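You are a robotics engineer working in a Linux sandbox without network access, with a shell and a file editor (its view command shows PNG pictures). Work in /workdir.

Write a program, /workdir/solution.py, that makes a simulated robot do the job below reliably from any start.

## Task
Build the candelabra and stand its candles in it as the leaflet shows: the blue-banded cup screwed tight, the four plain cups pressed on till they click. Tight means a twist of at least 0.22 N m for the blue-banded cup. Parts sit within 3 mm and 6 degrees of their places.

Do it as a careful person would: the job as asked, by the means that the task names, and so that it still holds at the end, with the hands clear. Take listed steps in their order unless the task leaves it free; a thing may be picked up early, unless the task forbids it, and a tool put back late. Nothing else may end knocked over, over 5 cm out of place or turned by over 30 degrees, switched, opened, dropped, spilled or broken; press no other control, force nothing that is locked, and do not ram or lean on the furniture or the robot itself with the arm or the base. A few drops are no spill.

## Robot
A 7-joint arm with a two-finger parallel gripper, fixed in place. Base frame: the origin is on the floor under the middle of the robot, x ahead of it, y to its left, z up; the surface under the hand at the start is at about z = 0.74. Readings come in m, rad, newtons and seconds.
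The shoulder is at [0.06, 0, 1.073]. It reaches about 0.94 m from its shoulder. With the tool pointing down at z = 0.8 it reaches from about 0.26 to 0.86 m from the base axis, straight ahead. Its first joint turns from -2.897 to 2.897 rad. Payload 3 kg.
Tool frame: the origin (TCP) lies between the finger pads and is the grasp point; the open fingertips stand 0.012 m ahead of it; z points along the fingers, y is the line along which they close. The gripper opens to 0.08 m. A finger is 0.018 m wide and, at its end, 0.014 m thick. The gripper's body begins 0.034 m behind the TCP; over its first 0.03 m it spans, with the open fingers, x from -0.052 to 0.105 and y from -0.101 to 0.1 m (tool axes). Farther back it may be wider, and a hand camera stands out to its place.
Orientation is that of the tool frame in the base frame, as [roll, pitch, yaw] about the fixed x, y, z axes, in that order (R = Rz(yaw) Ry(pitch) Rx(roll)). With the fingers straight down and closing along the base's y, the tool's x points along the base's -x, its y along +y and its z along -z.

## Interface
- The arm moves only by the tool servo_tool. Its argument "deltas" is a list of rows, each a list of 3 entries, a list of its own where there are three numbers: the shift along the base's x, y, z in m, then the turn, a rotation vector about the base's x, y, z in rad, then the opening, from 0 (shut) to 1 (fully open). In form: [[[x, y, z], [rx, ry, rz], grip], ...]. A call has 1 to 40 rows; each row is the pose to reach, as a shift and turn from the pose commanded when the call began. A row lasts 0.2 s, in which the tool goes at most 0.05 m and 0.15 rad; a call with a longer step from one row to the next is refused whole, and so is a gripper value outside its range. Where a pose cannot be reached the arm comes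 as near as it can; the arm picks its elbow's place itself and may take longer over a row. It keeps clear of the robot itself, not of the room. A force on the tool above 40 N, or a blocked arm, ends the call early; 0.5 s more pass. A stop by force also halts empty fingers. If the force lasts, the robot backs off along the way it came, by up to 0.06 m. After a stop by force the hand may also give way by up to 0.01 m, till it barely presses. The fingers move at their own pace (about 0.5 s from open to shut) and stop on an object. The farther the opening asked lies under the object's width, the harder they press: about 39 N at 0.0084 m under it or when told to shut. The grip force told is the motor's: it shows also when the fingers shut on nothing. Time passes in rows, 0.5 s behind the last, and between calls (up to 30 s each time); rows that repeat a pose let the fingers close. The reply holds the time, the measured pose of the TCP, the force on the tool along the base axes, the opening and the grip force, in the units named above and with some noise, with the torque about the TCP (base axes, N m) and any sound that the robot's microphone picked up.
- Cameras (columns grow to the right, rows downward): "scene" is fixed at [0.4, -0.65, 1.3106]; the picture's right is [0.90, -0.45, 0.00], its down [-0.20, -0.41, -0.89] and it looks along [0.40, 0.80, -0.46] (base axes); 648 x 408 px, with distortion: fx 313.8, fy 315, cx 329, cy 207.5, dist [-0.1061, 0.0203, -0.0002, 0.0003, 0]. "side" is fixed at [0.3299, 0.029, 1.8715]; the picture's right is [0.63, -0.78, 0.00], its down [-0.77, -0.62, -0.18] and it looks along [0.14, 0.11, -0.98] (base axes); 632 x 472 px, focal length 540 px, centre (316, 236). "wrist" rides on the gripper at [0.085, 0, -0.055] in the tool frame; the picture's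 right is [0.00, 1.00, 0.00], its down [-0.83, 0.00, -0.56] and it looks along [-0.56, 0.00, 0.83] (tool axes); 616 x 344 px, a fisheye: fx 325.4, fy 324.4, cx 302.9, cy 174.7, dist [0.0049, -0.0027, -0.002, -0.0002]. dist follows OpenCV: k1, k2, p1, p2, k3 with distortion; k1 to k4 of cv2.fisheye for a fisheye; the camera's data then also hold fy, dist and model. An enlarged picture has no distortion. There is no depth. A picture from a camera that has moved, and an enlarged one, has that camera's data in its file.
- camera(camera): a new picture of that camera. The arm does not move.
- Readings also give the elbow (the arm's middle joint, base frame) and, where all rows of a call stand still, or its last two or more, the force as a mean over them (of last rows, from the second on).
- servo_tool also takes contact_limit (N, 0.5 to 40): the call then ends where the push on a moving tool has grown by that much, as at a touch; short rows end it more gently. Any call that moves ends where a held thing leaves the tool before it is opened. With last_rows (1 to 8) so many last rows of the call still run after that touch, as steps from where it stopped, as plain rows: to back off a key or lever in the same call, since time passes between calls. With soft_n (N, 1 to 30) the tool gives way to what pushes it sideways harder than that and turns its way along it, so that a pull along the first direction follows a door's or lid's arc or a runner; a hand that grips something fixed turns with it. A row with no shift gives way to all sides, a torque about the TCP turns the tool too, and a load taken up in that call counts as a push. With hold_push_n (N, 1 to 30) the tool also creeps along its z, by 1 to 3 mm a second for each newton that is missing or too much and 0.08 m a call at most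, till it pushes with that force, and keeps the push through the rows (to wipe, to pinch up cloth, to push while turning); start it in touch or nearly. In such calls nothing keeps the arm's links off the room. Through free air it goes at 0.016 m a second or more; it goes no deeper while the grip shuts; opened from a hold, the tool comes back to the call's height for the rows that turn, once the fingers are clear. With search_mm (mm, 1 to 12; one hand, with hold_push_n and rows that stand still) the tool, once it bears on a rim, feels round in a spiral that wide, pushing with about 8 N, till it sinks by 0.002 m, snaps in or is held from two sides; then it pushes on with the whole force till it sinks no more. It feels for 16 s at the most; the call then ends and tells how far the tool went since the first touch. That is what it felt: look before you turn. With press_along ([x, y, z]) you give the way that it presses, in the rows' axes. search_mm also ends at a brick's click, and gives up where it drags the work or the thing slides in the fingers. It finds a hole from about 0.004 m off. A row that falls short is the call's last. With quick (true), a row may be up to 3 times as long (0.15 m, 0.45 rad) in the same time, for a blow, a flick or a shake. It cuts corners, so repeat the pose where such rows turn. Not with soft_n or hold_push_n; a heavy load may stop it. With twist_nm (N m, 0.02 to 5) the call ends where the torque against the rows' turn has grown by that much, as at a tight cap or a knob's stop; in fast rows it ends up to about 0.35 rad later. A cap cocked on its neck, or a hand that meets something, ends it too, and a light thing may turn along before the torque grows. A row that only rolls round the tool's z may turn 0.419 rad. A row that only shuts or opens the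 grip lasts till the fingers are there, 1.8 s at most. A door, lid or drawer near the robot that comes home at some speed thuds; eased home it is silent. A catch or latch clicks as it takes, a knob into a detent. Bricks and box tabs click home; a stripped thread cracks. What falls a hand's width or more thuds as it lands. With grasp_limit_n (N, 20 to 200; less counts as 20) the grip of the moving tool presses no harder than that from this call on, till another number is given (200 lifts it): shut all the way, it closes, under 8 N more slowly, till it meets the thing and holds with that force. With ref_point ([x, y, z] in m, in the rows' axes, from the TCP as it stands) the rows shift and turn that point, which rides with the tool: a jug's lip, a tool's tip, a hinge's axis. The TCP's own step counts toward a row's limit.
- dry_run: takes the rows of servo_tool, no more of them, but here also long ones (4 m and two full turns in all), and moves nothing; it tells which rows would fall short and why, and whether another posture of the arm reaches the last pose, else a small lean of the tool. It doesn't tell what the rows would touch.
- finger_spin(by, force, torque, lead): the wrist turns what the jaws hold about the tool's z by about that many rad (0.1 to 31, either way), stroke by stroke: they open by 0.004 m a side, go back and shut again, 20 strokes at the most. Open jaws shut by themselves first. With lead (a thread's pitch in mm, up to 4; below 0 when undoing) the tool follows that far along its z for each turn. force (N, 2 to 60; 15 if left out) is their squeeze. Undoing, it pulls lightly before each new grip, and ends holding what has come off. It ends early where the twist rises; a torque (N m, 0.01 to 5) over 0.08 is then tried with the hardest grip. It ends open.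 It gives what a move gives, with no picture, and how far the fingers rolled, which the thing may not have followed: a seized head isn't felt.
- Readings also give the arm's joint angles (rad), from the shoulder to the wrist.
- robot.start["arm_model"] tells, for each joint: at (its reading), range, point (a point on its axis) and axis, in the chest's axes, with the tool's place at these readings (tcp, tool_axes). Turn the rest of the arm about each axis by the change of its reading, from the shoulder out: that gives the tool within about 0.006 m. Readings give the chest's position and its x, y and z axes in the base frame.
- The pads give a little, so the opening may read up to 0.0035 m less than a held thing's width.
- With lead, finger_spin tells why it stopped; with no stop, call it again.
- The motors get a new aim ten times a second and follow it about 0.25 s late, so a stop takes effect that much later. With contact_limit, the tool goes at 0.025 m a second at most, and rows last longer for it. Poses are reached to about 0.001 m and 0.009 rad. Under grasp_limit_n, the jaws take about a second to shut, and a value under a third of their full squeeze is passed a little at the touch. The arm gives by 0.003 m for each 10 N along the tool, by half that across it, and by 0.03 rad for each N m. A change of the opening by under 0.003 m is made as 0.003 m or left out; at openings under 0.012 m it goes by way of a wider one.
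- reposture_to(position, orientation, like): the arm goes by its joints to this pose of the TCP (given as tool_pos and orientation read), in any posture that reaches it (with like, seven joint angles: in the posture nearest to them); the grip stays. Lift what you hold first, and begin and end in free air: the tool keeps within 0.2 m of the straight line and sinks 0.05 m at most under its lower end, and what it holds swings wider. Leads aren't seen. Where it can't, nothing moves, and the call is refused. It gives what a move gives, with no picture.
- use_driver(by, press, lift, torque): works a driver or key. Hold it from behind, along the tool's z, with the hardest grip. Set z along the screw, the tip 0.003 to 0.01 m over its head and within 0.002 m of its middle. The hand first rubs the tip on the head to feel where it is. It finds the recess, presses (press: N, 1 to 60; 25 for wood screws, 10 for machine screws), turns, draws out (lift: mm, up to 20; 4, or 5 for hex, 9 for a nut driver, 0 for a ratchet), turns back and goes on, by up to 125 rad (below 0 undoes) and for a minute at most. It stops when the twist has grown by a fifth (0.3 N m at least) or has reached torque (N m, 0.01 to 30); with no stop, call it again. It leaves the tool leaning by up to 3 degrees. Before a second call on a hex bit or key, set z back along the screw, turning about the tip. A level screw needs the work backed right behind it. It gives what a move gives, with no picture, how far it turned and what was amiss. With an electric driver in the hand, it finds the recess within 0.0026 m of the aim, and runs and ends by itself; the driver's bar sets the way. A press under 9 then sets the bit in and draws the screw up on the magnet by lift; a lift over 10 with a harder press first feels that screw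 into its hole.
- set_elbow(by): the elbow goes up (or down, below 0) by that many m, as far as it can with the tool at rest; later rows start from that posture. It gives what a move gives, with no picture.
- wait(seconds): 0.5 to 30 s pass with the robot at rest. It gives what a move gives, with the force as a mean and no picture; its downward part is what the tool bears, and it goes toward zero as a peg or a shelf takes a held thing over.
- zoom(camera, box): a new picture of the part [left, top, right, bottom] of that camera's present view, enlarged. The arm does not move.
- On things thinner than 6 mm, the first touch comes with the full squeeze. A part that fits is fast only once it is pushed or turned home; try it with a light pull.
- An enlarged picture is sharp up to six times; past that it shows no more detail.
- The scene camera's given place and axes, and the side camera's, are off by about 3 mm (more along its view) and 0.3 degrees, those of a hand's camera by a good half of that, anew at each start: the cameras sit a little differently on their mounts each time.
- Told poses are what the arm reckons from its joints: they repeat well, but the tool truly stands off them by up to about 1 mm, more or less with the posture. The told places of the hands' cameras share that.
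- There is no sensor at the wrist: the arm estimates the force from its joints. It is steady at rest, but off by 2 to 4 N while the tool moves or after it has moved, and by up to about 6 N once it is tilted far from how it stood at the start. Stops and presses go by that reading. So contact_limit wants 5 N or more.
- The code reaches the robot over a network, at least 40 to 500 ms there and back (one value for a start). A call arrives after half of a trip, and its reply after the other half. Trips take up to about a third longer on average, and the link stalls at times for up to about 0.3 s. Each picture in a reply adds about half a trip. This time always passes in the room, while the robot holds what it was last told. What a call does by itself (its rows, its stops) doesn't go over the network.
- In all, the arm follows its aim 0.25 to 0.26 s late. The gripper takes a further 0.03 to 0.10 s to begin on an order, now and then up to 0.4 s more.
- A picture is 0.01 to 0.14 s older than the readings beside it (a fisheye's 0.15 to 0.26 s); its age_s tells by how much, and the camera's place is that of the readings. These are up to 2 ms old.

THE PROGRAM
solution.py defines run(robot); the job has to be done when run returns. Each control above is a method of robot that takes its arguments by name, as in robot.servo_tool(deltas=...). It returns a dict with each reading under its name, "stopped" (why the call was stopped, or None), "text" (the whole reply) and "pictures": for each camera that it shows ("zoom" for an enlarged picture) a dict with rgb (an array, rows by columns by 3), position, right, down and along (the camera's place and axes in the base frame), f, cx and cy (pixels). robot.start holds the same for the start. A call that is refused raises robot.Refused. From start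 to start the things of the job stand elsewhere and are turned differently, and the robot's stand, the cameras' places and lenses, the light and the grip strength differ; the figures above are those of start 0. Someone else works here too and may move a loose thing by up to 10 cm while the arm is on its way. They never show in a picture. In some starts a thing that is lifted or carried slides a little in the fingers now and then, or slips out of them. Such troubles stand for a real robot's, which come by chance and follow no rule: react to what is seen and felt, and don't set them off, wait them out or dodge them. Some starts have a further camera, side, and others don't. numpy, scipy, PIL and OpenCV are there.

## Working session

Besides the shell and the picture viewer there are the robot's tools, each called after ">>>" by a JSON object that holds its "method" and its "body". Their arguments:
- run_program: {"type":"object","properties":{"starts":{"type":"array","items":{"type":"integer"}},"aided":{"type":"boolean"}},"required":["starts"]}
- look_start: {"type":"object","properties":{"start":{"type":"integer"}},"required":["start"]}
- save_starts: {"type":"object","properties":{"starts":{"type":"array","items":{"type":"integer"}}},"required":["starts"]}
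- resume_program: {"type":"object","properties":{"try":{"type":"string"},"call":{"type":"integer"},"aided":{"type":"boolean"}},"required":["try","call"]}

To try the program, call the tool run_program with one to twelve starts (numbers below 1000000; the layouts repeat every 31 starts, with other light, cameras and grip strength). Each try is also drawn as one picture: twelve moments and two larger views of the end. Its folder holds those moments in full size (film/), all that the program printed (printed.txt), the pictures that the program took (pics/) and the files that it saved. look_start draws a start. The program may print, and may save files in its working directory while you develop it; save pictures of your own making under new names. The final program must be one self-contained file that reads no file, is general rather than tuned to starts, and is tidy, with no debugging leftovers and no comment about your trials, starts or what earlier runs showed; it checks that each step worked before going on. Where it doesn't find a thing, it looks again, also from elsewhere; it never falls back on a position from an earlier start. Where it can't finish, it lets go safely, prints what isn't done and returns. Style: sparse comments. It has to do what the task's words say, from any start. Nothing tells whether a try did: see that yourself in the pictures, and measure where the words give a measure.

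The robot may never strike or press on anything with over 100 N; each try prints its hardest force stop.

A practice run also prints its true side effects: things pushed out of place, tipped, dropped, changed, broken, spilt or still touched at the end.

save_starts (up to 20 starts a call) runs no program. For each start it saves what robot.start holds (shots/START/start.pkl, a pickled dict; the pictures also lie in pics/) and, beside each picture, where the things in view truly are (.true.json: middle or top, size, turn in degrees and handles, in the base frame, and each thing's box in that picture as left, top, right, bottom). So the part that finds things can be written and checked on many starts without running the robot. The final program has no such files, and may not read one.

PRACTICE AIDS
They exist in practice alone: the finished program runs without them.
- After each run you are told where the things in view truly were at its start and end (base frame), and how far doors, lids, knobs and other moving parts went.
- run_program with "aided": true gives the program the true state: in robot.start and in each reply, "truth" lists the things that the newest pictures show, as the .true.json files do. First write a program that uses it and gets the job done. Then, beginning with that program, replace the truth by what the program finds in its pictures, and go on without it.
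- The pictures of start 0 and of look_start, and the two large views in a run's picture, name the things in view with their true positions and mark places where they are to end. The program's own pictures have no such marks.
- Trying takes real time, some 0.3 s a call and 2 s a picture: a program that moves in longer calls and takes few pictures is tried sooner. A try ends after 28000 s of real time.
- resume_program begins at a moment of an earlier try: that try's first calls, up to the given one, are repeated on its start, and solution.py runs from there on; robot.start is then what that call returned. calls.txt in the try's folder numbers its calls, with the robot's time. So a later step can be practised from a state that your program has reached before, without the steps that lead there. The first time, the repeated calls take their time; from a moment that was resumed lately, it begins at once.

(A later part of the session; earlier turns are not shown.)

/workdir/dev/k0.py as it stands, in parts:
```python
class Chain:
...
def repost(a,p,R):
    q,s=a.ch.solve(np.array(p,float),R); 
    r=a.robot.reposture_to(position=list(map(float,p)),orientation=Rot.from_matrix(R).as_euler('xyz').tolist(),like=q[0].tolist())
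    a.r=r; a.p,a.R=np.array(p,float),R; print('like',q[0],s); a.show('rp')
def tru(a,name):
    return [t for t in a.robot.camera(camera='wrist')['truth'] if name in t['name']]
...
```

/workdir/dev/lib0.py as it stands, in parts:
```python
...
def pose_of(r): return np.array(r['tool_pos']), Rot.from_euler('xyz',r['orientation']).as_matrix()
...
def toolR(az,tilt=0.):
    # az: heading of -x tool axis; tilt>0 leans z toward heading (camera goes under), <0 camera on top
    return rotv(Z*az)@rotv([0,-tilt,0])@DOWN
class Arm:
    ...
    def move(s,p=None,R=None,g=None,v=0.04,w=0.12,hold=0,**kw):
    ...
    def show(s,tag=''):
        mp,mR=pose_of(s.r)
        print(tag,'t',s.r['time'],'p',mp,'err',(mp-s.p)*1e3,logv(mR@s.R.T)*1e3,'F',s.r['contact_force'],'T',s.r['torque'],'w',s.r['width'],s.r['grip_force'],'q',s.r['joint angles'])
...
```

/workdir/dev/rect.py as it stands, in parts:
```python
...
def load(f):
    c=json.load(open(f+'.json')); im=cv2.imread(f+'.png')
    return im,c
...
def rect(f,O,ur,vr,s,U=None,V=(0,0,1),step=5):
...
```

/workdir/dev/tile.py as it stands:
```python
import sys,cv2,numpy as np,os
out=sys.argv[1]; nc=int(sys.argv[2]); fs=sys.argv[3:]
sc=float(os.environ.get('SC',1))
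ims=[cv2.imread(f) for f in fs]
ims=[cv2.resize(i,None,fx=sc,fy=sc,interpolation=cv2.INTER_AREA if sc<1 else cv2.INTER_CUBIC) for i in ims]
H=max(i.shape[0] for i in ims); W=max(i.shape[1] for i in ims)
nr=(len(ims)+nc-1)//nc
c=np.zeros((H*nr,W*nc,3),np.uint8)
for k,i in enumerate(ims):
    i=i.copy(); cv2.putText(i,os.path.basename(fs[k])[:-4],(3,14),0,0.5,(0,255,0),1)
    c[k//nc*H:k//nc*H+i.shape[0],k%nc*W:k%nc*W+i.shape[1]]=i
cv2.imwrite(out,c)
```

View /workdir/dev/t.png

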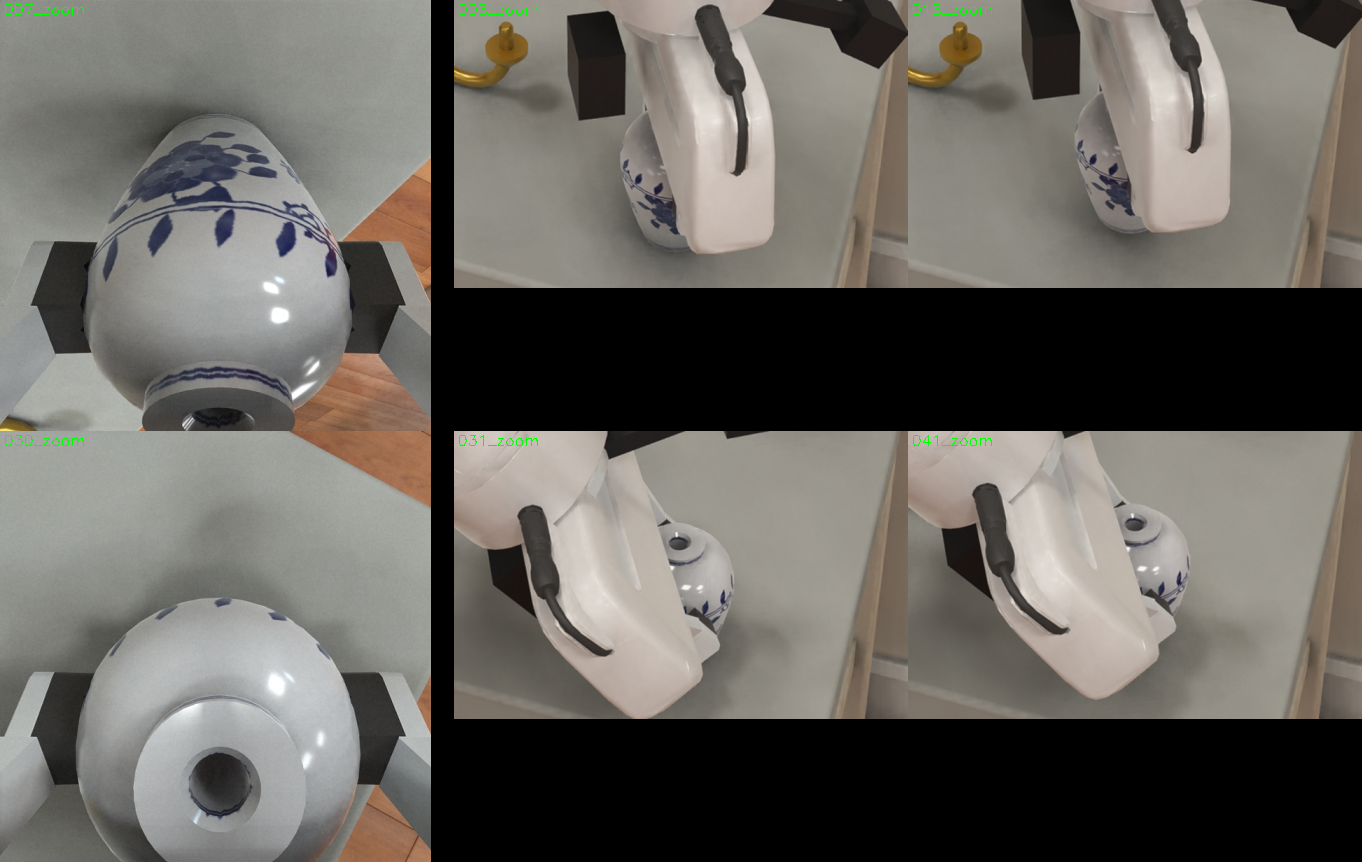

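```bash
cd /workdir; cat >> dev/k0.py <<'EOF'
def brief(a,tag,name):
    t=tru(a,name)[0]; p,R=pose_of(a.r)
    print(tag,'t',a.r['time'],'z %.4f'%p[2],'w',a.r['width'],a.r['grip_force'],'F',a.r['contact_force'],'rel',(np.array(t['centre'])-p)*1e3,'tilt',t['tilt'],a.r['stopped'] or '')
    return t
EOF
sed -i "s/print('STOP',s.r\['stopped'\],'|',s.r\['text'\].replace('\\\\n',' ; '))/print('STOP',(s.r['stopped'] or s.r['text'].split('elbow')[1])[:150])/; s/print('like',q\[0\],s); a.show('rp')/pass/" dev/lib0.py dev/k0.py
cat > dev/exp.py <<'EOF'
def run(robot):
    a=Arm(robot); a.ch=Chain(robot.start)
    for name,az,trials in (('stem',-0.28+np.pi,((0.68,0.041,0.01),(0.68,0.041,0.04),(0.68,0.046,0.01),(0,0.046,0.04))),('collar',0.65+np.pi/2,((0.68,0.0155,0.005),(0,0.011,0.04),(0.68,0.0145,0.02)))):
      for th,h,v in trials:
        t=tru(a,name)[0]; X=t['centre']
        if t['tilt']>5: break
        R=toolR(az,-th); G=np.array([X[0],X[1],0.74+h]); p=G-R[:,2]*0.002
        repost(a,[p[0],p[1],0.95],R); a.move(p+[0,0,0.08],g=1); a.move(p,hold=1)
        print('---',name,th,h,v); brief(a,'at',name)
        a.move(g=0.,hold=3); brief(a,'shut',name)
        a.move(p+[0,0,0.06],v=v); brief(a,'lift',name)
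        a.move(hold=15); brief(a,'hold',name)
        a.move(p+[0,0,0.16],v=v); brief(a,'lift',name)
        a.move(p+[0,0,0.02],v=0.02); brief(a,'low',name)
        a.move(p+[0,0,0.001],v=0.005); a.move(g=1,hold=1); a.move(p+[0,0,0.12])
      a.move([a.p[0],a.p[1],1.08])
      repost(a,[0.4,0.1,1.1],toolR(1.5))
EOF
cat dev/lib0.py dev/k0.py dev/exp.py > solution.py
```

```text
(no output)
```

>>> {"method": "run_program", "body": {"starts": [0,31], "aided": true}}

```text
start 0: the program ran to its end; ended at 162 s after 130 calls; force stops 0; side effects: none; picture: runs/008_start0/film.png
truly, at the start (base frame, m): candelabra foot middle [0.506, 0.229, 0.834], turned 52.0 degrees; china stem middle [0.679, -0.179, 0.775], turned -27.0 degrees; brass collar middle [0.274, 0.164, 0.747], turned -10.0 degrees; four-armed branch middle [0.582, 0.012, 0.765], turned -48.0 degrees; china ball middle [0.428, 0.095, 0.756], turned 6.0 degrees; drip pan middle [0.175, 0.404, 0.765], turned -45.0 degrees; blue taper candle middle [0.793, 0.054, 0.796], turned -48.0 degrees; drip pan middle [0.237, 0.343, 0.765], turned -45.0 degrees; blue taper candle middle [0.828, 0.014, 0.796], turned -48.0 degrees; drip pan middle [0.298, 0.281, 0.765], turned -45.0 degrees; blue taper candle middle [0.863, -0.025, 0.796], turned -48.0 degrees; drip pan middle [0.261, 0.429, 0.765], turned -45.0 degrees; blue taper candle middle [0.722, 0.133, 0.796], turned -48.0 degrees; drip pan middle [0.323, 0.367, 0.765], turned -45.0 degrees; cream taper candle middle [0.757, 0.093, 0.796], turned -48.0 degrees; plain brass cup middle [0.383, 0.588, 0.754], turned 131.0 degrees
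truly, at the end (base frame, m): candelabra foot middle [0.506, 0.229, 0.834], turned 52.0 degrees; china stem middle [0.68, -0.179, 0.775], turned -28.0 degrees; brass collar middle [0.274, 0.165, 0.747], turned -14.0 degrees; four-armed branch middle [0.582, 0.012, 0.765], turned -48.0 degrees; china ball middle [0.428, 0.095, 0.756], turned 6.0 degrees; drip pan middle [0.175, 0.404, 0.765], turned -45.0 degrees; blue taper candle middle [0.793, 0.054, 0.796], turned -48.0 degrees; drip pan middle [0.237, 0.343, 0.765], turned -45.0 degrees; blue taper candle middle [0.828, 0.014, 0.796], turned -48.0 degrees; drip pan middle [0.298, 0.281, 0.765], turned -45.0 degrees; blue taper candle middle [0.863, -0.025, 0.796], turned -48.0 degrees; drip pan middle [0.261, 0.429, 0.765], turned -45.0 degrees; blue taper candle middle [0.722, 0.133, 0.796], turned -48.0 degrees; drip pan middle [0.323, 0.367, 0.765], turned -45.0 degrees; cream taper candle middle [0.757, 0.093, 0.796], turned -48.0 degrees; plain brass cup middle [0.383, 0.588, 0.754], turned 131.0 degrees
0.7575 w 0.08 0.0 F [0.6, -1.6, 0.8] rel [  0.9  -0.2 -10.5] tilt 0 
shut t 99.8 z 0.7562 w 0.0313 38.6 F [0.6, -1.3, 0.4] rel [ 0.9 -0.5 -9.2] tilt 0 
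lift t 103.3 z 0.8170 w 0.0313 39.5 F [1.2, -0.9, -0.9] rel [ 0.6 -0.7 -9. ] tilt 0 
hold t 107.4 z 0.8168 w 0.0313 38.2 F [1.1, -0.8, -1.1] rel [ 1.1 -0.6 -8.8] tilt 0 
lift t 112.3 z 0.9167 w 0.031 39.5 F [-0.3, -0.3, -1.4] rel [ 1.  -0.7 -8.7] tilt 0 
low t 114.8 z 0.7765 w 0.031 39.3 F [1.6, 1.5, -0.6] rel [ 0.3 -0.8 -9.5] tilt 0 
STOP : [0.1069, -0.2468, 1.2821]
out of reach, approached as far as the arm can: row 2 (row 2: the arm would meet the robot's body; short by 0.039 m and 0.
STOP : [0.1069, -0.2468, 1.2821]
out of reach, approached as far as the arm can: row 1 (row 1: the arm would meet the robot's body; short by 0.04 m and 0.0
--- collar 0 0.011 0.04
at t 123.5 z 0.9108 w 0.0797 0.1 F [0.4, -0.1, -0.1] rel [   0.7   -0.2 -163.8] tilt 0 
shut t 125.6 z 0.9109 w 0.0 30.1 F [0.3, -0.1, -0.2] rel [   0.7   -0.3 -163.9] tilt 0 
STOP : [0.1069, -0.2468, 1.2821]
out of reach, approached as far as the arm can: row 1 (row 1: the arm would meet the robot's body; short by 0.033 m and 0.
lift t 126.7 z 0.9109 w 0.0 30.0 F [0.3, -0.1, -0.1] rel [   0.7   -0.3 -163.9] tilt 0 
hold t 130.8 z 0.9109 w 0.0 30.4 F [0.3, 0.0, -0.1] rel [   0.7   -0.3 -163.9] tilt 0 
lift t 131.8 z 0.9129 w 0.0 30.2 F [-0.9, 0.1, -0.2] rel [  -0.2    0.1 -165.9] tilt 0 
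STOP : [0.107, -0.2461, 1.282]
out of reach, approached as far as the arm can: row 1 (row 1: the arm would meet the robot's body; short by 0.015 m and 0.0 
low t 132.9 z 0.9107 w 0.0 30.7 F [-0.8, -0.6, -0.4] rel [  -0.2    0.2 -163.7] tilt 0 
STOP : [0.1072, -0.2469, 1.2819]
out of reach, approached as far as the arm can: row 1 (row 1: the arm would meet the robot's body; short by 0.005 m and 0.
STOP : [0.107, -0.2459, 1.2819]
out of reach, approached as far as the arm can: row 1 (row 1: the arm would meet the robot's body; short by 0.038 m and 0.0
--- collar 0.68 0.0145 0.02
at t 141.7 z 0.7558 w 0.08 0.0 F [0.9, -1.1, 0.4] rel [ 0.5 -0.9 -8.8] tilt 0 
shut t 143.8 z 0.7557 w 0.031 38.6 F [0.8, -1.2, 0.5] rel [ 0.5  0.2 -8.7] tilt 0 
lift t 145.3 z 0.8155 w 0.031 38.6 F [1.3, -0.5, -1.4] rel [ 0.4  0.8 -7.5] tilt 0 
hold t 149.4 z 0.8161 w 0.031 39.3 F [1.4, -0.6, -1.0] rel [ 1.1 -0.1 -8.1] tilt 0 
lift t 151.5 z 0.9162 w 0.031 38.9 F [0.1, 0.3, -2.7] rel [ 1.4 -0.4 -8.2] tilt 0 
low t 154.0 z 0.7760 w 0.031 39.0 F [0.1, -0.8, -0.3] rel [ 0.3  0.2 -9. ] tilt 0

start 31: the program ran to its end; ended at 196 s after 130 calls; force stops 0; side effects: none; picture: runs/008_start31/film.png
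truly, at the start (base frame, m): candelabra foot middle [0.506, 0.229, 0.834], turned 52.0 degrees; china stem middle [0.679, -0.179, 0.775], turned -27.0 degrees; brass collar middle [0.274, 0.164, 0.747], turned -10.0 degrees; four-armed branch middle [0.582, 0.012, 0.765], turned -48.0 degrees; china ball middle [0.428, 0.095, 0.756], turned 6.0 degrees; drip pan middle [0.175, 0.404, 0.765], turned -45.0 degrees; blue taper candle middle [0.793, 0.053, 0.796], turned -48.0 degrees; drip pan middle [0.237, 0.343, 0.765], turned -45.0 degrees; blue taper candle middle [0.828, 0.014, 0.796], turned -48.0 degrees; drip pan middle [0.298, 0.281, 0.765], turned -45.0 degrees; blue taper candle middle [0.863, -0.026, 0.796], turned -48.0 degrees; drip pan middle [0.261, 0.429, 0.765], turned -45.0 degrees; blue taper candle middle [0.722, 0.133, 0.796], turned -48.0 degrees; drip pan middle [0.323, 0.367, 0.765], turned -45.0 degrees; cream taper candle middle [0.757, 0.093, 0.796], turned -48.0 degrees; plain brass cup middle [0.383, 0.588, 0.754], turned 131.0 degrees
truly, at the end (base frame, m): candelabra foot middle [0.506, 0.229, 0.834], turned 52.0 degrees; china stem middle [0.727, -0.183, 0.775], turned -27.0 degrees; brass collar middle [0.274, 0.163, 0.747], turned -10.0 degrees; four-armed branch middle [0.582, 0.012, 0.765], turned -48.0 degrees; china ball middle [0.428, 0.095, 0.756], turned 6.0 degrees; drip pan middle [0.175, 0.404, 0.765], turned -45.0 degrees; blue taper candle middle [0.793, 0.053, 0.796], turned -48.0 degrees; drip pan middle [0.237, 0.343, 0.765], turned -45.0 degrees; blue taper candle middle [0.828, 0.014, 0.796], turned -48.0 degrees; drip pan middle [0.298, 0.281, 0.765], turned -45.0 degrees; blue taper candle middle [0.863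, -0.026, 0.796], turned -48.0 degrees; drip pan middle [0.261, 0.429, 0.765], turned -45.0 degrees; blue taper candle middle [0.722, 0.133, 0.796], turned -48.0 degrees; drip pan middle [0.323, 0.367, 0.765], turned -45.0 degrees; cream taper candle middle [0.757, 0.093, 0.796], turned -48.0 degrees; plain brass cup middle [0.383, 0.588, 0.754], turned 131.0 degrees
 0.08 0.1 F [0.3, 0.0, 1.6] rel [ 1.3 -0.9 -9.9] tilt 0 
shut t 120.6 z 0.7569 w 0.0313 37.0 F [0.0, 0.1, 1.4] rel [ 1.3 -1.8 -9.9] tilt 0 
lift t 124.6 z 0.8171 w 0.0313 37.3 F [0.1, -0.3, -1.6] rel [  0.7  -1.  -10.1] tilt 0 
hold t 129.4 z 0.8170 w 0.0313 36.7 F [0.3, -0.1, -1.6] rel [  0.6  -1.2 -10. ] tilt 0 
lift t 134.8 z 0.9171 w 0.0312 36.7 F [-0.3, 0.3, -2.3] rel [  1.   -1.1 -10.1] tilt 0 
low t 137.8 z 0.7770 w 0.0312 37.6 F [-0.2, -0.4, 0.1] rel [  0.9  -1.8 -10. ] tilt 0 
STOP : [0.105, -0.25, 1.2779]
out of reach, approached as far as the arm can: row 2 (row 2: the arm would meet the robot's body; short by 0.041 m and 0.0 r
STOP : [0.105, -0.25, 1.2779]
out of reach, approached as far as the arm can: row 1 (row 1: the arm would meet the robot's body; short by 0.032 m and 0.0 r
--- collar 0 0.011 0.04
at t 148.3 z 0.9132 w 0.08 0.1 F [-0.1, 0.3, 1.6] rel [   0.    -0.2 -166.2] tilt 0 
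shut t 150.9 z 0.9132 w 0.0 28.1 F [-0.1, 0.2, 1.6] rel [   0.    -0.2 -166.2] tilt 0 
STOP : [0.105, -0.25, 1.2779]
out of reach, approached as far as the arm can: row 1 (row 1: the arm would meet the robot's body; short by 0.033 m and 0.0 r
lift t 152.5 z 0.9132 w 0.0 29.3 F [-0.1, 0.2, 1.4] rel [   0.    -0.2 -166.2] tilt 0 
hold t 157.1 z 0.9132 w 0.0 28.2 F [0.2, 0.4, 1.5] rel [   0.    -0.2 -166.2] tilt 0 
lift t 158.8 z 0.9132 w 0.0 29.2 F [0.0, 0.1, 1.4] rel [   0.    -0.2 -166.2] tilt 0 
STOP : [0.105, -0.25, 1.2779]
out of reach, approached as far as the arm can: row 1 (row 1: the arm would meet the robot's body; short by 0.017 m and 0.0 r
low t 160.4 z 0.9132 w 0.0 28.7 F [0.1, 0.0, 1.4] rel [   0.    -0.2 -166.2] tilt 0 
STOP : [0.105, -0.25, 1.2779]
out of reach, approached as far as the arm can: row 1 (row 1: the arm would meet the robot's body; short by 0.005 m and 0.0 r
STOP : [0.105, -0.25, 1.2779]
out of reach, approached as far as the arm can: row 1 (row 1: the arm would meet the robot's body; short by 0.02 m and 0.0 ra
--- collar 0.68 0.0145 0.02
at t 171.1 z 0.7559 w 0.08 0.0 F [-0.4, 0.0, 0.9] rel [ 1.  -1.  -8.9] tilt 0 
shut t 173.9 z 0.7558 w 0.0313 36.6 F [-0.3, -0.3, 0.9] rel [ 1.  -0.9 -8.8] tilt 0 
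lift t 175.9 z 0.8158 w 0.0313 36.9 F [0.2, -0.6, -2.3] rel [ 0.1 -0.6 -8.8] tilt 0 
hold t 180.5 z 0.8156 w 0.0313 36.9 F [0.0, -0.7, -2.1] rel [ 0.1 -0.9 -8.6] tilt 0 
lift t 183.1 z 0.9156 w 0.0313 36.7 F [-1.3, -0.5, -2.3] rel [ 1.4 -0.4 -8.6] tilt 0 
low t 186.1 z 0.7757 w 0.0313 37.1 F [-0.6, -0.5, -0.6] rel [ 0.2 -0.9 -8.7] tilt 0
```

```bash
cd /workdir; for d in $(ls -d runs/* | tail -2); do echo $d; cut -c1-150 $d/printed.txt; done
```

```text
runs/008_start0
--- stem 0.68 0.041 0.01
at t 7.5 z 0.7829 w 0.08 0.0 F [-0.1, 1.7, -1.7] rel [ 1.2 -0.2 -7.9] tilt 0 
shut t 9.4 z 0.7828 w 0.0524 38.9 F [-0.1, 1.6, -1.7] rel [ 1.3 -0.1 -7.8] tilt 0 
lift t 11.7 z 0.8423 w 0.0524 39.3 F [1.2, -0.3, -2.9] rel [ 1.4 -0.1 -7.3] tilt 0 
hold t 15.8 z 0.8422 w 0.0524 39.3 F [1.4, -0.3, -2.9] rel [ 1.2 -0.3 -7.2] tilt 0 
lift t 18.7 z 0.9422 w 0.0524 39.0 F [-0.5, 0.3, -2.7] rel [ 1.5 -0.4 -7.2] tilt 0 
low t 21.2 z 0.8028 w 0.0524 39.0 F [2.5, -0.7, -2.7] rel [ 0.8  0.3 -7.8] tilt 0 
--- stem 0.68 0.041 0.04
at t 29.4 z 0.7825 w 0.08 0.0 F [1.1, -0.4, -1.2] rel [ 1.   0.2 -7.5] tilt 0 
shut t 31.3 z 0.7824 w 0.0524 38.6 F [1.1, -1.0, -1.6] rel [ 0.  -0.1 -7.4] tilt 0 
lift t 32.6 z 0.8419 w 0.0524 39.4 F [1.1, -0.1, -4.1] rel [ 1.  -0.3 -6.9] tilt 0 
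hold t 36.7 z 0.8424 w 0.0524 38.9 F [0.9, 0.1, -3.8] rel [ 0.6 -0.2 -7.4] tilt 0 
lift t 38.2 z 0.9416 w 0.0524 39.3 F [1.2, 0.2, -2.0] rel [ 0.6  0.5 -5.6] tilt 0 
low t 40.8 z 0.8023 w 0.0524 38.5 F [2.0, -1.0, -3.6] rel [ 0.7  0.1 -7.3] tilt 0 
--- stem 0.68 0.046 0.01
at t 48.8 z 0.7875 w 0.08 0.0 F [3.2, -1.2, -0.9] rel [  1.6   0.  -12.5] tilt 0 
shut t 50.7 z 0.7878 w 0.0521 39.7 F [3.0, -1.1, -0.3] rel [  1.5  -0.4 -12.8] tilt 0 
lift t 52.8 z 0.8475 w 0.0521 39.0 F [0.2, -0.6, -1.4] rel [  2.3   0.  -12.5] tilt 0 
hold t 56.9 z 0.8471 w 0.0521 38.8 F [0.1, -0.6, -1.5] rel [  2.3   0.  -12.1] tilt 0 
lift t 60.0 z 0.9479 w 0.0521 38.7 F [0.5, -1.7, -1.1] rel [  1.2  -0.2 -12.9] tilt 0 
low t 62.5 z 0.8071 w 0.0521 38.4 F [2.0, -1.3, -3.2] rel [  1.6  -0.2 -12.1] tilt 0 
--- stem 0 0.046 0.04
at t 71.9 z 0.7880 w 0.08 0.0 F [2.3, -1.0, -2.8] rel [ -0.1   0.1 -13. ] tilt 0 
shut t 73.8 z 0.7880 w 0.0521 38.9 F [1.9, -1.0, -2.6] rel [ -0.2  -0.1 -13. ] tilt 0 
lift t 75.2 z 0.8477 w 0.0521 39.0 F [1.3, -0.2, -3.5] rel [  0.   -0.4 -12.7] tilt 0 
hold t 79.3 z 0.8477 w 0.0521 38.9 F [1.3, 0.0, -3.8] rel [  0.   -0.4 -12.7] tilt 0 
lift t 80.8 z 0.9480 w 0.0521 39.3 F [1.9, -0.6, -3.8] rel [ -0.4   0.2 -13. ] tilt 0 
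low t 83.3 z 0.8076 w 0.0521 38.8 F [-0.7, -0.1, -2.4] rel [ -0.9  -0.1 -12.6] tilt 0 
--- collar 0.68 0.0155 0.005
at t 97.7 z 0.7575 w 0.08 0.0 F [0.6, -1.6, 0.8] rel [  0.9  -0.2 -10.5] tilt 0 
shut t 99.8 z 0.7562 w 0.0313 38.6 F [0.6, -1.3, 0.4] rel [ 0.9 -0.5 -9.2] tilt 0 
lift t 103.3 z 0.8170 w 0.0313 39.5 F [1.2, -0.9, -0.9] rel [ 0.6 -0.7 -9. ] tilt 0 
hold t 107.4 z 0.8168 w 0.0313 38.2 F [1.1, -0.8, -1.1] rel [ 1.1 -0.6 -8.8] tilt 0 
lift t 112.3 z 0.9167 w 0.031 39.5 F [-0.3, -0.3, -1.4] rel [ 1.  -0.7 -8.7] tilt 0 
low t 114.8 z 0.7765 w 0.031 39.3 F [1.6, 1.5, -0.6] rel [ 0.3 -0.8 -9.5] tilt 0 
STOP : [0.1069, -0.2468, 1.2821]
out of reach, approached as far as the arm can: row 2 (row 2: the arm would meet the robot's body; short by 0.039 m and 0.
STOP : [0.1069, -0.2468, 1.2821]
out of reach, approached as far as the arm can: row 1 (row 1: the arm would meet the robot's body; short by 0.04 m and 0.0
--- collar 0 0.011 0.04
at t 123.5 z 0.9108 w 0.0797 0.1 F [0.4, -0.1, -0.1] rel [   0.7   -0.2 -163.8] tilt 0 
shut t 125.6 z 0.9109 w 0.0 30.1 F [0.3, -0.1, -0.2] rel [   0.7   -0.3 -163.9] tilt 0 
STOP : [0.1069, -0.2468, 1.2821]
out of reach, approached as far as the arm can: row 1 (row 1: the arm would meet the robot's body; short by 0.033 m and 0.
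lift t 126.7 z 0.9109 w 0.0 30.0 F [0.3, -0.1, -0.1] rel [   0.7   -0.3 -163.9] tilt 0 
hold t 130.8 z 0.9109 w 0.0 30.4 F [0.3, 0.0, -0.1] rel [   0.7   -0.3 -163.9] tilt 0 
lift t 131.8 z 0.9129 w 0.0 30.2 F [-0.9, 0.1, -0.2] rel [  -0.2    0.1 -165.9] tilt 0 
STOP : [0.107, -0.2461, 1.282]
out of reach, approached as far as the arm can: row 1 (row 1: the arm would meet the robot's body; short by 0.015 m and 0.0 
low t 132.9 z 0.9107 w 0.0 30.7 F [-0.8, -0.6, -0.4] rel [  -0.2    0.2 -163.7] tilt 0 
STOP : [0.1072, -0.2469, 1.2819]
out of reach, approached as far as the arm can: row 1 (row 1: the arm would meet the robot's body; short by 0.005 m and 0.
STOP : [0.107, -0.2459, 1.2819]
out of reach, approached as far as the arm can: row 1 (row 1: the arm would meet the robot's body; short by 0.038 m and 0.0
--- collar 0.68 0.0145 0.02
at t 141.7 z 0.7558 w 0.08 0.0 F [0.9, -1.1, 0.4] rel [ 0.5 -0.9 -8.8] tilt 0 
shut t 143.8 z 0.7557 w 0.031 38.6 F [0.8, -1.2, 0.5] rel [ 0.5  0.2 -8.7] tilt 0 
lift t 145.3 z 0.8155 w 0.031 38.6 F [1.3, -0.5, -1.4] rel [ 0.4  0.8 -7.5] tilt 0 
hold t 149.4 z 0.8161 w 0.031 39.3 F [1.4, -0.6, -1.0] rel [ 1.1 -0.1 -8.1] tilt 0 
lift t 151.5 z 0.9162 w 0.031 38.9 F [0.1, 0.3, -2.7] rel [ 1.4 -0.4 -8.2] tilt 0 
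low t 154.0 z 0.7760 w 0.031 39.0 F [0.1, -0.8, -0.3] rel [ 0.3  0.2 -9. ] tilt 0 
runs/008_start31
--- stem 0.68 0.041 0.01
at t 8.5 z 0.7824 w 0.08 0.0 F [0.4, 0.5, 0.3] rel [48.4 -4.9 -7.4] tilt 0 
shut t 11.1 z 0.7825 w 0.0 26.2 F [0.2, 0.5, 0.3] rel [48.4 -4.8 -7.5] tilt 0 
lift t 13.9 z 0.8421 w 0.0 26.1 F [-0.5, 1.3, -0.5] rel [ 48.5  -3.9 -67.1] tilt 0 
hold t 18.5 z 0.8423 w 0.0 26.1 F [-0.7, 1.1, -0.6] rel [ 48.3  -3.9 -67.3] tilt 0 
lift t 21.9 z 0.9422 w 0.0 26.6 F [-0.4, -0.7, -1.0] rel [  48.5   -4.6 -167.2] tilt 0 
low t 25.0 z 0.8027 w 0.0 26.6 F [-1.2, -0.3, 0.4] rel [ 48.   -4.6 -27.7] tilt 0 
--- stem 0.68 0.041 0.04
at t 35.3 z 0.7831 w 0.08 0.1 F [0.1, 0.1, 0.7] rel [ 1.1 -0.1 -8.1] tilt 0 
shut t 37.7 z 0.7829 w 0.0523 37.0 F [-0.4, -0.2, 0.4] rel [ 1.2 -0.4 -7.9] tilt 0 
lift t 39.7 z 0.8425 w 0.0523 36.9 F [-0.4, -0.1, -2.0] rel [ 1.  -0.1 -7.5] tilt 0 
hold t 44.3 z 0.8426 w 0.0523 36.6 F [-1.0, -0.1, -1.9] rel [ 1.2 -0.1 -7.6] tilt 0 
lift t 46.3 z 0.9419 w 0.0523 36.7 F [-0.6, 1.0, -1.4] rel [ 1.3 -0.4 -6.9] tilt 0 
low t 49.5 z 0.8021 w 0.0523 36.8 F [-0.7, 1.1, -1.5] rel [ 0.9  0.5 -7.1] tilt 0 
--- stem 0.68 0.046 0.01
at t 59.8 z 0.7878 w 0.08 0.0 F [-0.5, 0.0, 0.1] rel [  1.3  -0.6 -12.8] tilt 0 
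shut t 62.2 z 0.7878 w 0.0521 37.0 F [-0.5, 1.0, 0.1] rel [  1.4  -0.4 -12.8] tilt 0 
lift t 64.8 z 0.8473 w 0.0521 37.2 F [-0.6, 0.0, -2.7] rel [  2.4  -0.7 -12.3] tilt 0 
hold t 69.5 z 0.8474 w 0.0521 36.9 F [-0.6, -0.1, -2.7] rel [  2.2  -0.6 -13.4] tilt 0 
lift t 73.1 z 0.9476 w 0.0521 36.9 F [-1.5, 1.0, -2.4] rel [  1.5  -0.3 -12.6] tilt 0 
low t 76.1 z 0.8083 w 0.0521 36.9 F [-0.2, 1.0, -1.3] rel [  1.5  -0.6 -13.3] tilt 0 
--- stem 0 0.046 0.04
at t 87.3 z 0.7878 w 0.08 0.1 F [0.6, 0.3, 0.2] rel [  0.4  -0.2 -12.8] tilt 0 
shut t 89.7 z 0.7882 w 0.0522 37.0 F [0.6, 0.0, 0.6] rel [  0.3  -0.2 -13.2] tilt 0 
lift t 91.6 z 0.8483 w 0.0522 36.7 F [0.5, 0.5, -0.8] rel [  0.1  -0.3 -13.3] tilt 0 
hold t 96.2 z 0.8480 w 0.0522 37.1 F [0.4, 0.4, -1.1] rel [  0.1  -0.3 -13. ] tilt 0 
lift t 98.2 z 0.9476 w 0.0522 36.8 F [0.8, 0.6, -1.9] rel [  0.6   0.5 -12.6] tilt 0 
low t 101.3 z 0.8081 w 0.0522 37.1 F [1.3, 0.6, 1.0] rel [ -0.1   0.4 -13.1] tilt 0 
--- collar 0.68 0.0155 0.005
at t 117.9 z 0.7569 w 0.08 0.1 F [0.3, 0.0, 1.6] rel [ 1.3 -0.9 -9.9] tilt 0 
shut t 120.6 z 0.7569 w 0.0313 37.0 F [0.0, 0.1, 1.4] rel [ 1.3 -1.8 -9.9] tilt 0 
lift t 124.6 z 0.8171 w 0.0313 37.3 F [0.1, -0.3, -1.6] rel [  0.7  -1.  -10.1] tilt 0 
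hold t 129.4 z 0.8170 w 0.0313 36.7 F [0.3, -0.1, -1.6] rel [  0.6  -1.2 -10. ] tilt 0 
lift t 134.8 z 0.9171 w 0.0312 36.7 F [-0.3, 0.3, -2.3] rel [  1.   -1.1 -10.1] tilt 0 
low t 137.8 z 0.7770 w 0.0312 37.6 F [-0.2, -0.4, 0.1] rel [  0.9  -1.8 -10. ] tilt 0 
STOP : [0.105, -0.25, 1.2779]
out of reach, approached as far as the arm can: row 2 (row 2: the arm would meet the robot's body; short by 0.041 m and 0.0 r
STOP : [0.105, -0.25, 1.2779]
out of reach, approached as far as the arm can: row 1 (row 1: the arm would meet the robot's body; short by 0.032 m and 0.0 r
--- collar 0 0.011 0.04
at t 148.3 z 0.9132 w 0.08 0.1 F [-0.1, 0.3, 1.6] rel [   0.    -0.2 -166.2] tilt 0 
shut t 150.9 z 0.9132 w 0.0 28.1 F [-0.1, 0.2, 1.6] rel [   0.    -0.2 -166.2] tilt 0 
STOP : [0.105, -0.25, 1.2779]
out of reach, approached as far as the arm can: row 1 (row 1: the arm would meet the robot's body; short by 0.033 m and 0.0 r
lift t 152.5 z 0.9132 w 0.0 29.3 F [-0.1, 0.2, 1.4] rel [   0.    -0.2 -166.2] tilt 0 
hold t 157.1 z 0.9132 w 0.0 28.2 F [0.2, 0.4, 1.5] rel [   0.    -0.2 -166.2] tilt 0 
lift t 158.8 z 0.9132 w 0.0 29.2 F [0.0, 0.1, 1.4] rel [   0.    -0.2 -166.2] tilt 0 
STOP : [0.105, -0.25, 1.2779]
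out of reach, approached as far as the arm can: row 1 (row 1: the arm would meet the robot's body; short by 0.017 m and 0.0 r
low t 160.4 z 0.9132 w 0.0 28.7 F [0.1, 0.0, 1.4] rel [   0.    -0.2 -166.2] tilt 0 
STOP : [0.105, -0.25, 1.2779]
out of reach, approached as far as the arm can: row 1 (row 1: the arm would meet the robot's body; short by 0.005 m and 0.0 r
STOP : [0.105, -0.25, 1.2779]
out of reach, approached as far as the arm can: row 1 (row 1: the arm would meet the robot's body; short by 0.02 m and 0.0 ra
--- collar 0.68 0.0145 0.02
at t 171.1 z 0.7559 w 0.08 0.0 F [-0.4, 0.0, 0.9] rel [ 1.  -1.  -8.9] tilt 0 
shut t 173.9 z 0.7558 w 0.0313 36.6 F [-0.3, -0.3, 0.9] rel [ 1.  -0.9 -8.8] tilt 0 
lift t 175.9 z 0.8158 w 0.0313 36.9 F [0.2, -0.6, -2.3] rel [ 0.1 -0.6 -8.8] tilt 0 
hold t 180.5 z 0.8156 w 0.0313 36.9 F [0.0, -0.7, -2.1] rel [ 0.1 -0.9 -8.6] tilt 0 
lift t 183.1 z 0.9156 w 0.0313 36.7 F [-1.3, -0.5, -2.3] rel [ 1.4 -0.4 -8.6] tilt 0 
low t 186.1 z 0.7757 w 0.0313 37.1 F [-0.6, -0.5, -0.6] rel [ 0.2 -0.9 -8.7] tilt 0 
```

```bash
cd /workdir
python3 - <<'EOF'
import pickle,numpy as np
np.set_printoptions(precision=4,suppress=True)
for s in range(0,16,3):
    d=pickle.load(open(f'shots/{s}/start.pkl','rb')); m=d['arm_model']; c=d['pictures']['wrist']
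    R=np.array(m['tool_axes']).T; p=np.array(m['tcp'])+[0,0,1.073]
    print(s,R.T@(c['position']-p),R.T@c['along'],R.T@c['right'],p-d['tool_pos'])
EOF
cat > dev/exp.py <<'EOF'
def run(robot):
    a=Arm(robot); a.ch=Chain(robot.start)
    phi0=np.arctan2(a.p[1],a.p[0]-0.06)
    def pose(phi):
        R=toolR(phi+np.pi/2,-0.597); c=np.array([0.06+0.53*np.cos(phi),0.53*np.sin(phi),1.17])
        return c-R@np.array([0.085,0,-0.055]),R
    a.move([a.p[0],a.p[1],1.08])
    f=tru(a,'foot')[0]['centre']; pf=np.arctan2(f[1],f[0]-0.06)
    for k,phi in enumerate(pf+np.radians(np.arange(-54,73,18))):
        p,R=pose(phi)
        if k==0: repost(a,p,R); a.move(hold=1)
        else: a.move(p,R,hold=1)
        robot.camera(camera='wrist')
        if k==3:
            robot.zoom(camera='wrist',box=[120,235,220,335]); robot.zoom(camera='wrist',box=[390,235,490,335]); print('W',a.r['width'])
            a.move(g=0.3,hold=2); robot.zoom(camera='wrist',box=[205,215,405,344]); print('W',a.r['width']); a.move(g=1)
    a.show()
EOF
cat dev/lib0.py dev/k0.py dev/exp.py > solution.py
```

```text
0 [ 0.0844  0.001  -0.0538] [-0.5632 -0.0007  0.8263] [0.0002 1.     0.001 ] [ 0.     -0.0002 -0.    ]
3 [ 0.0849 -0.0012 -0.0536] [-0.5612  0.0001  0.8276] [0.001  1.     0.0005] [-0.0001 -0.0002 -0.    ]
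6 [ 0.0865 -0.0003 -0.0535] [-0.5611 -0.0001  0.8277] [0.0004 1.     0.0004] [ 0.0002 -0.0001  0.    ]
9 [ 0.086   0.0009 -0.0537] [-0.564   0.0009  0.8257] [-0.0007  1.     -0.0016] [0.     0.0001 0.0001]
12 [ 0.0865  0.     -0.0539] [-0.5615 -0.0005  0.8274] [-0.0014  1.     -0.0004] [ 0.0001 -0.0001 -0.    ]
15 [ 0.0851 -0.0015 -0.0535] [-0.5643  0.0004  0.8255] [0.0008 1.     0.0002] [ 0.     -0.0001  0.    ]
```

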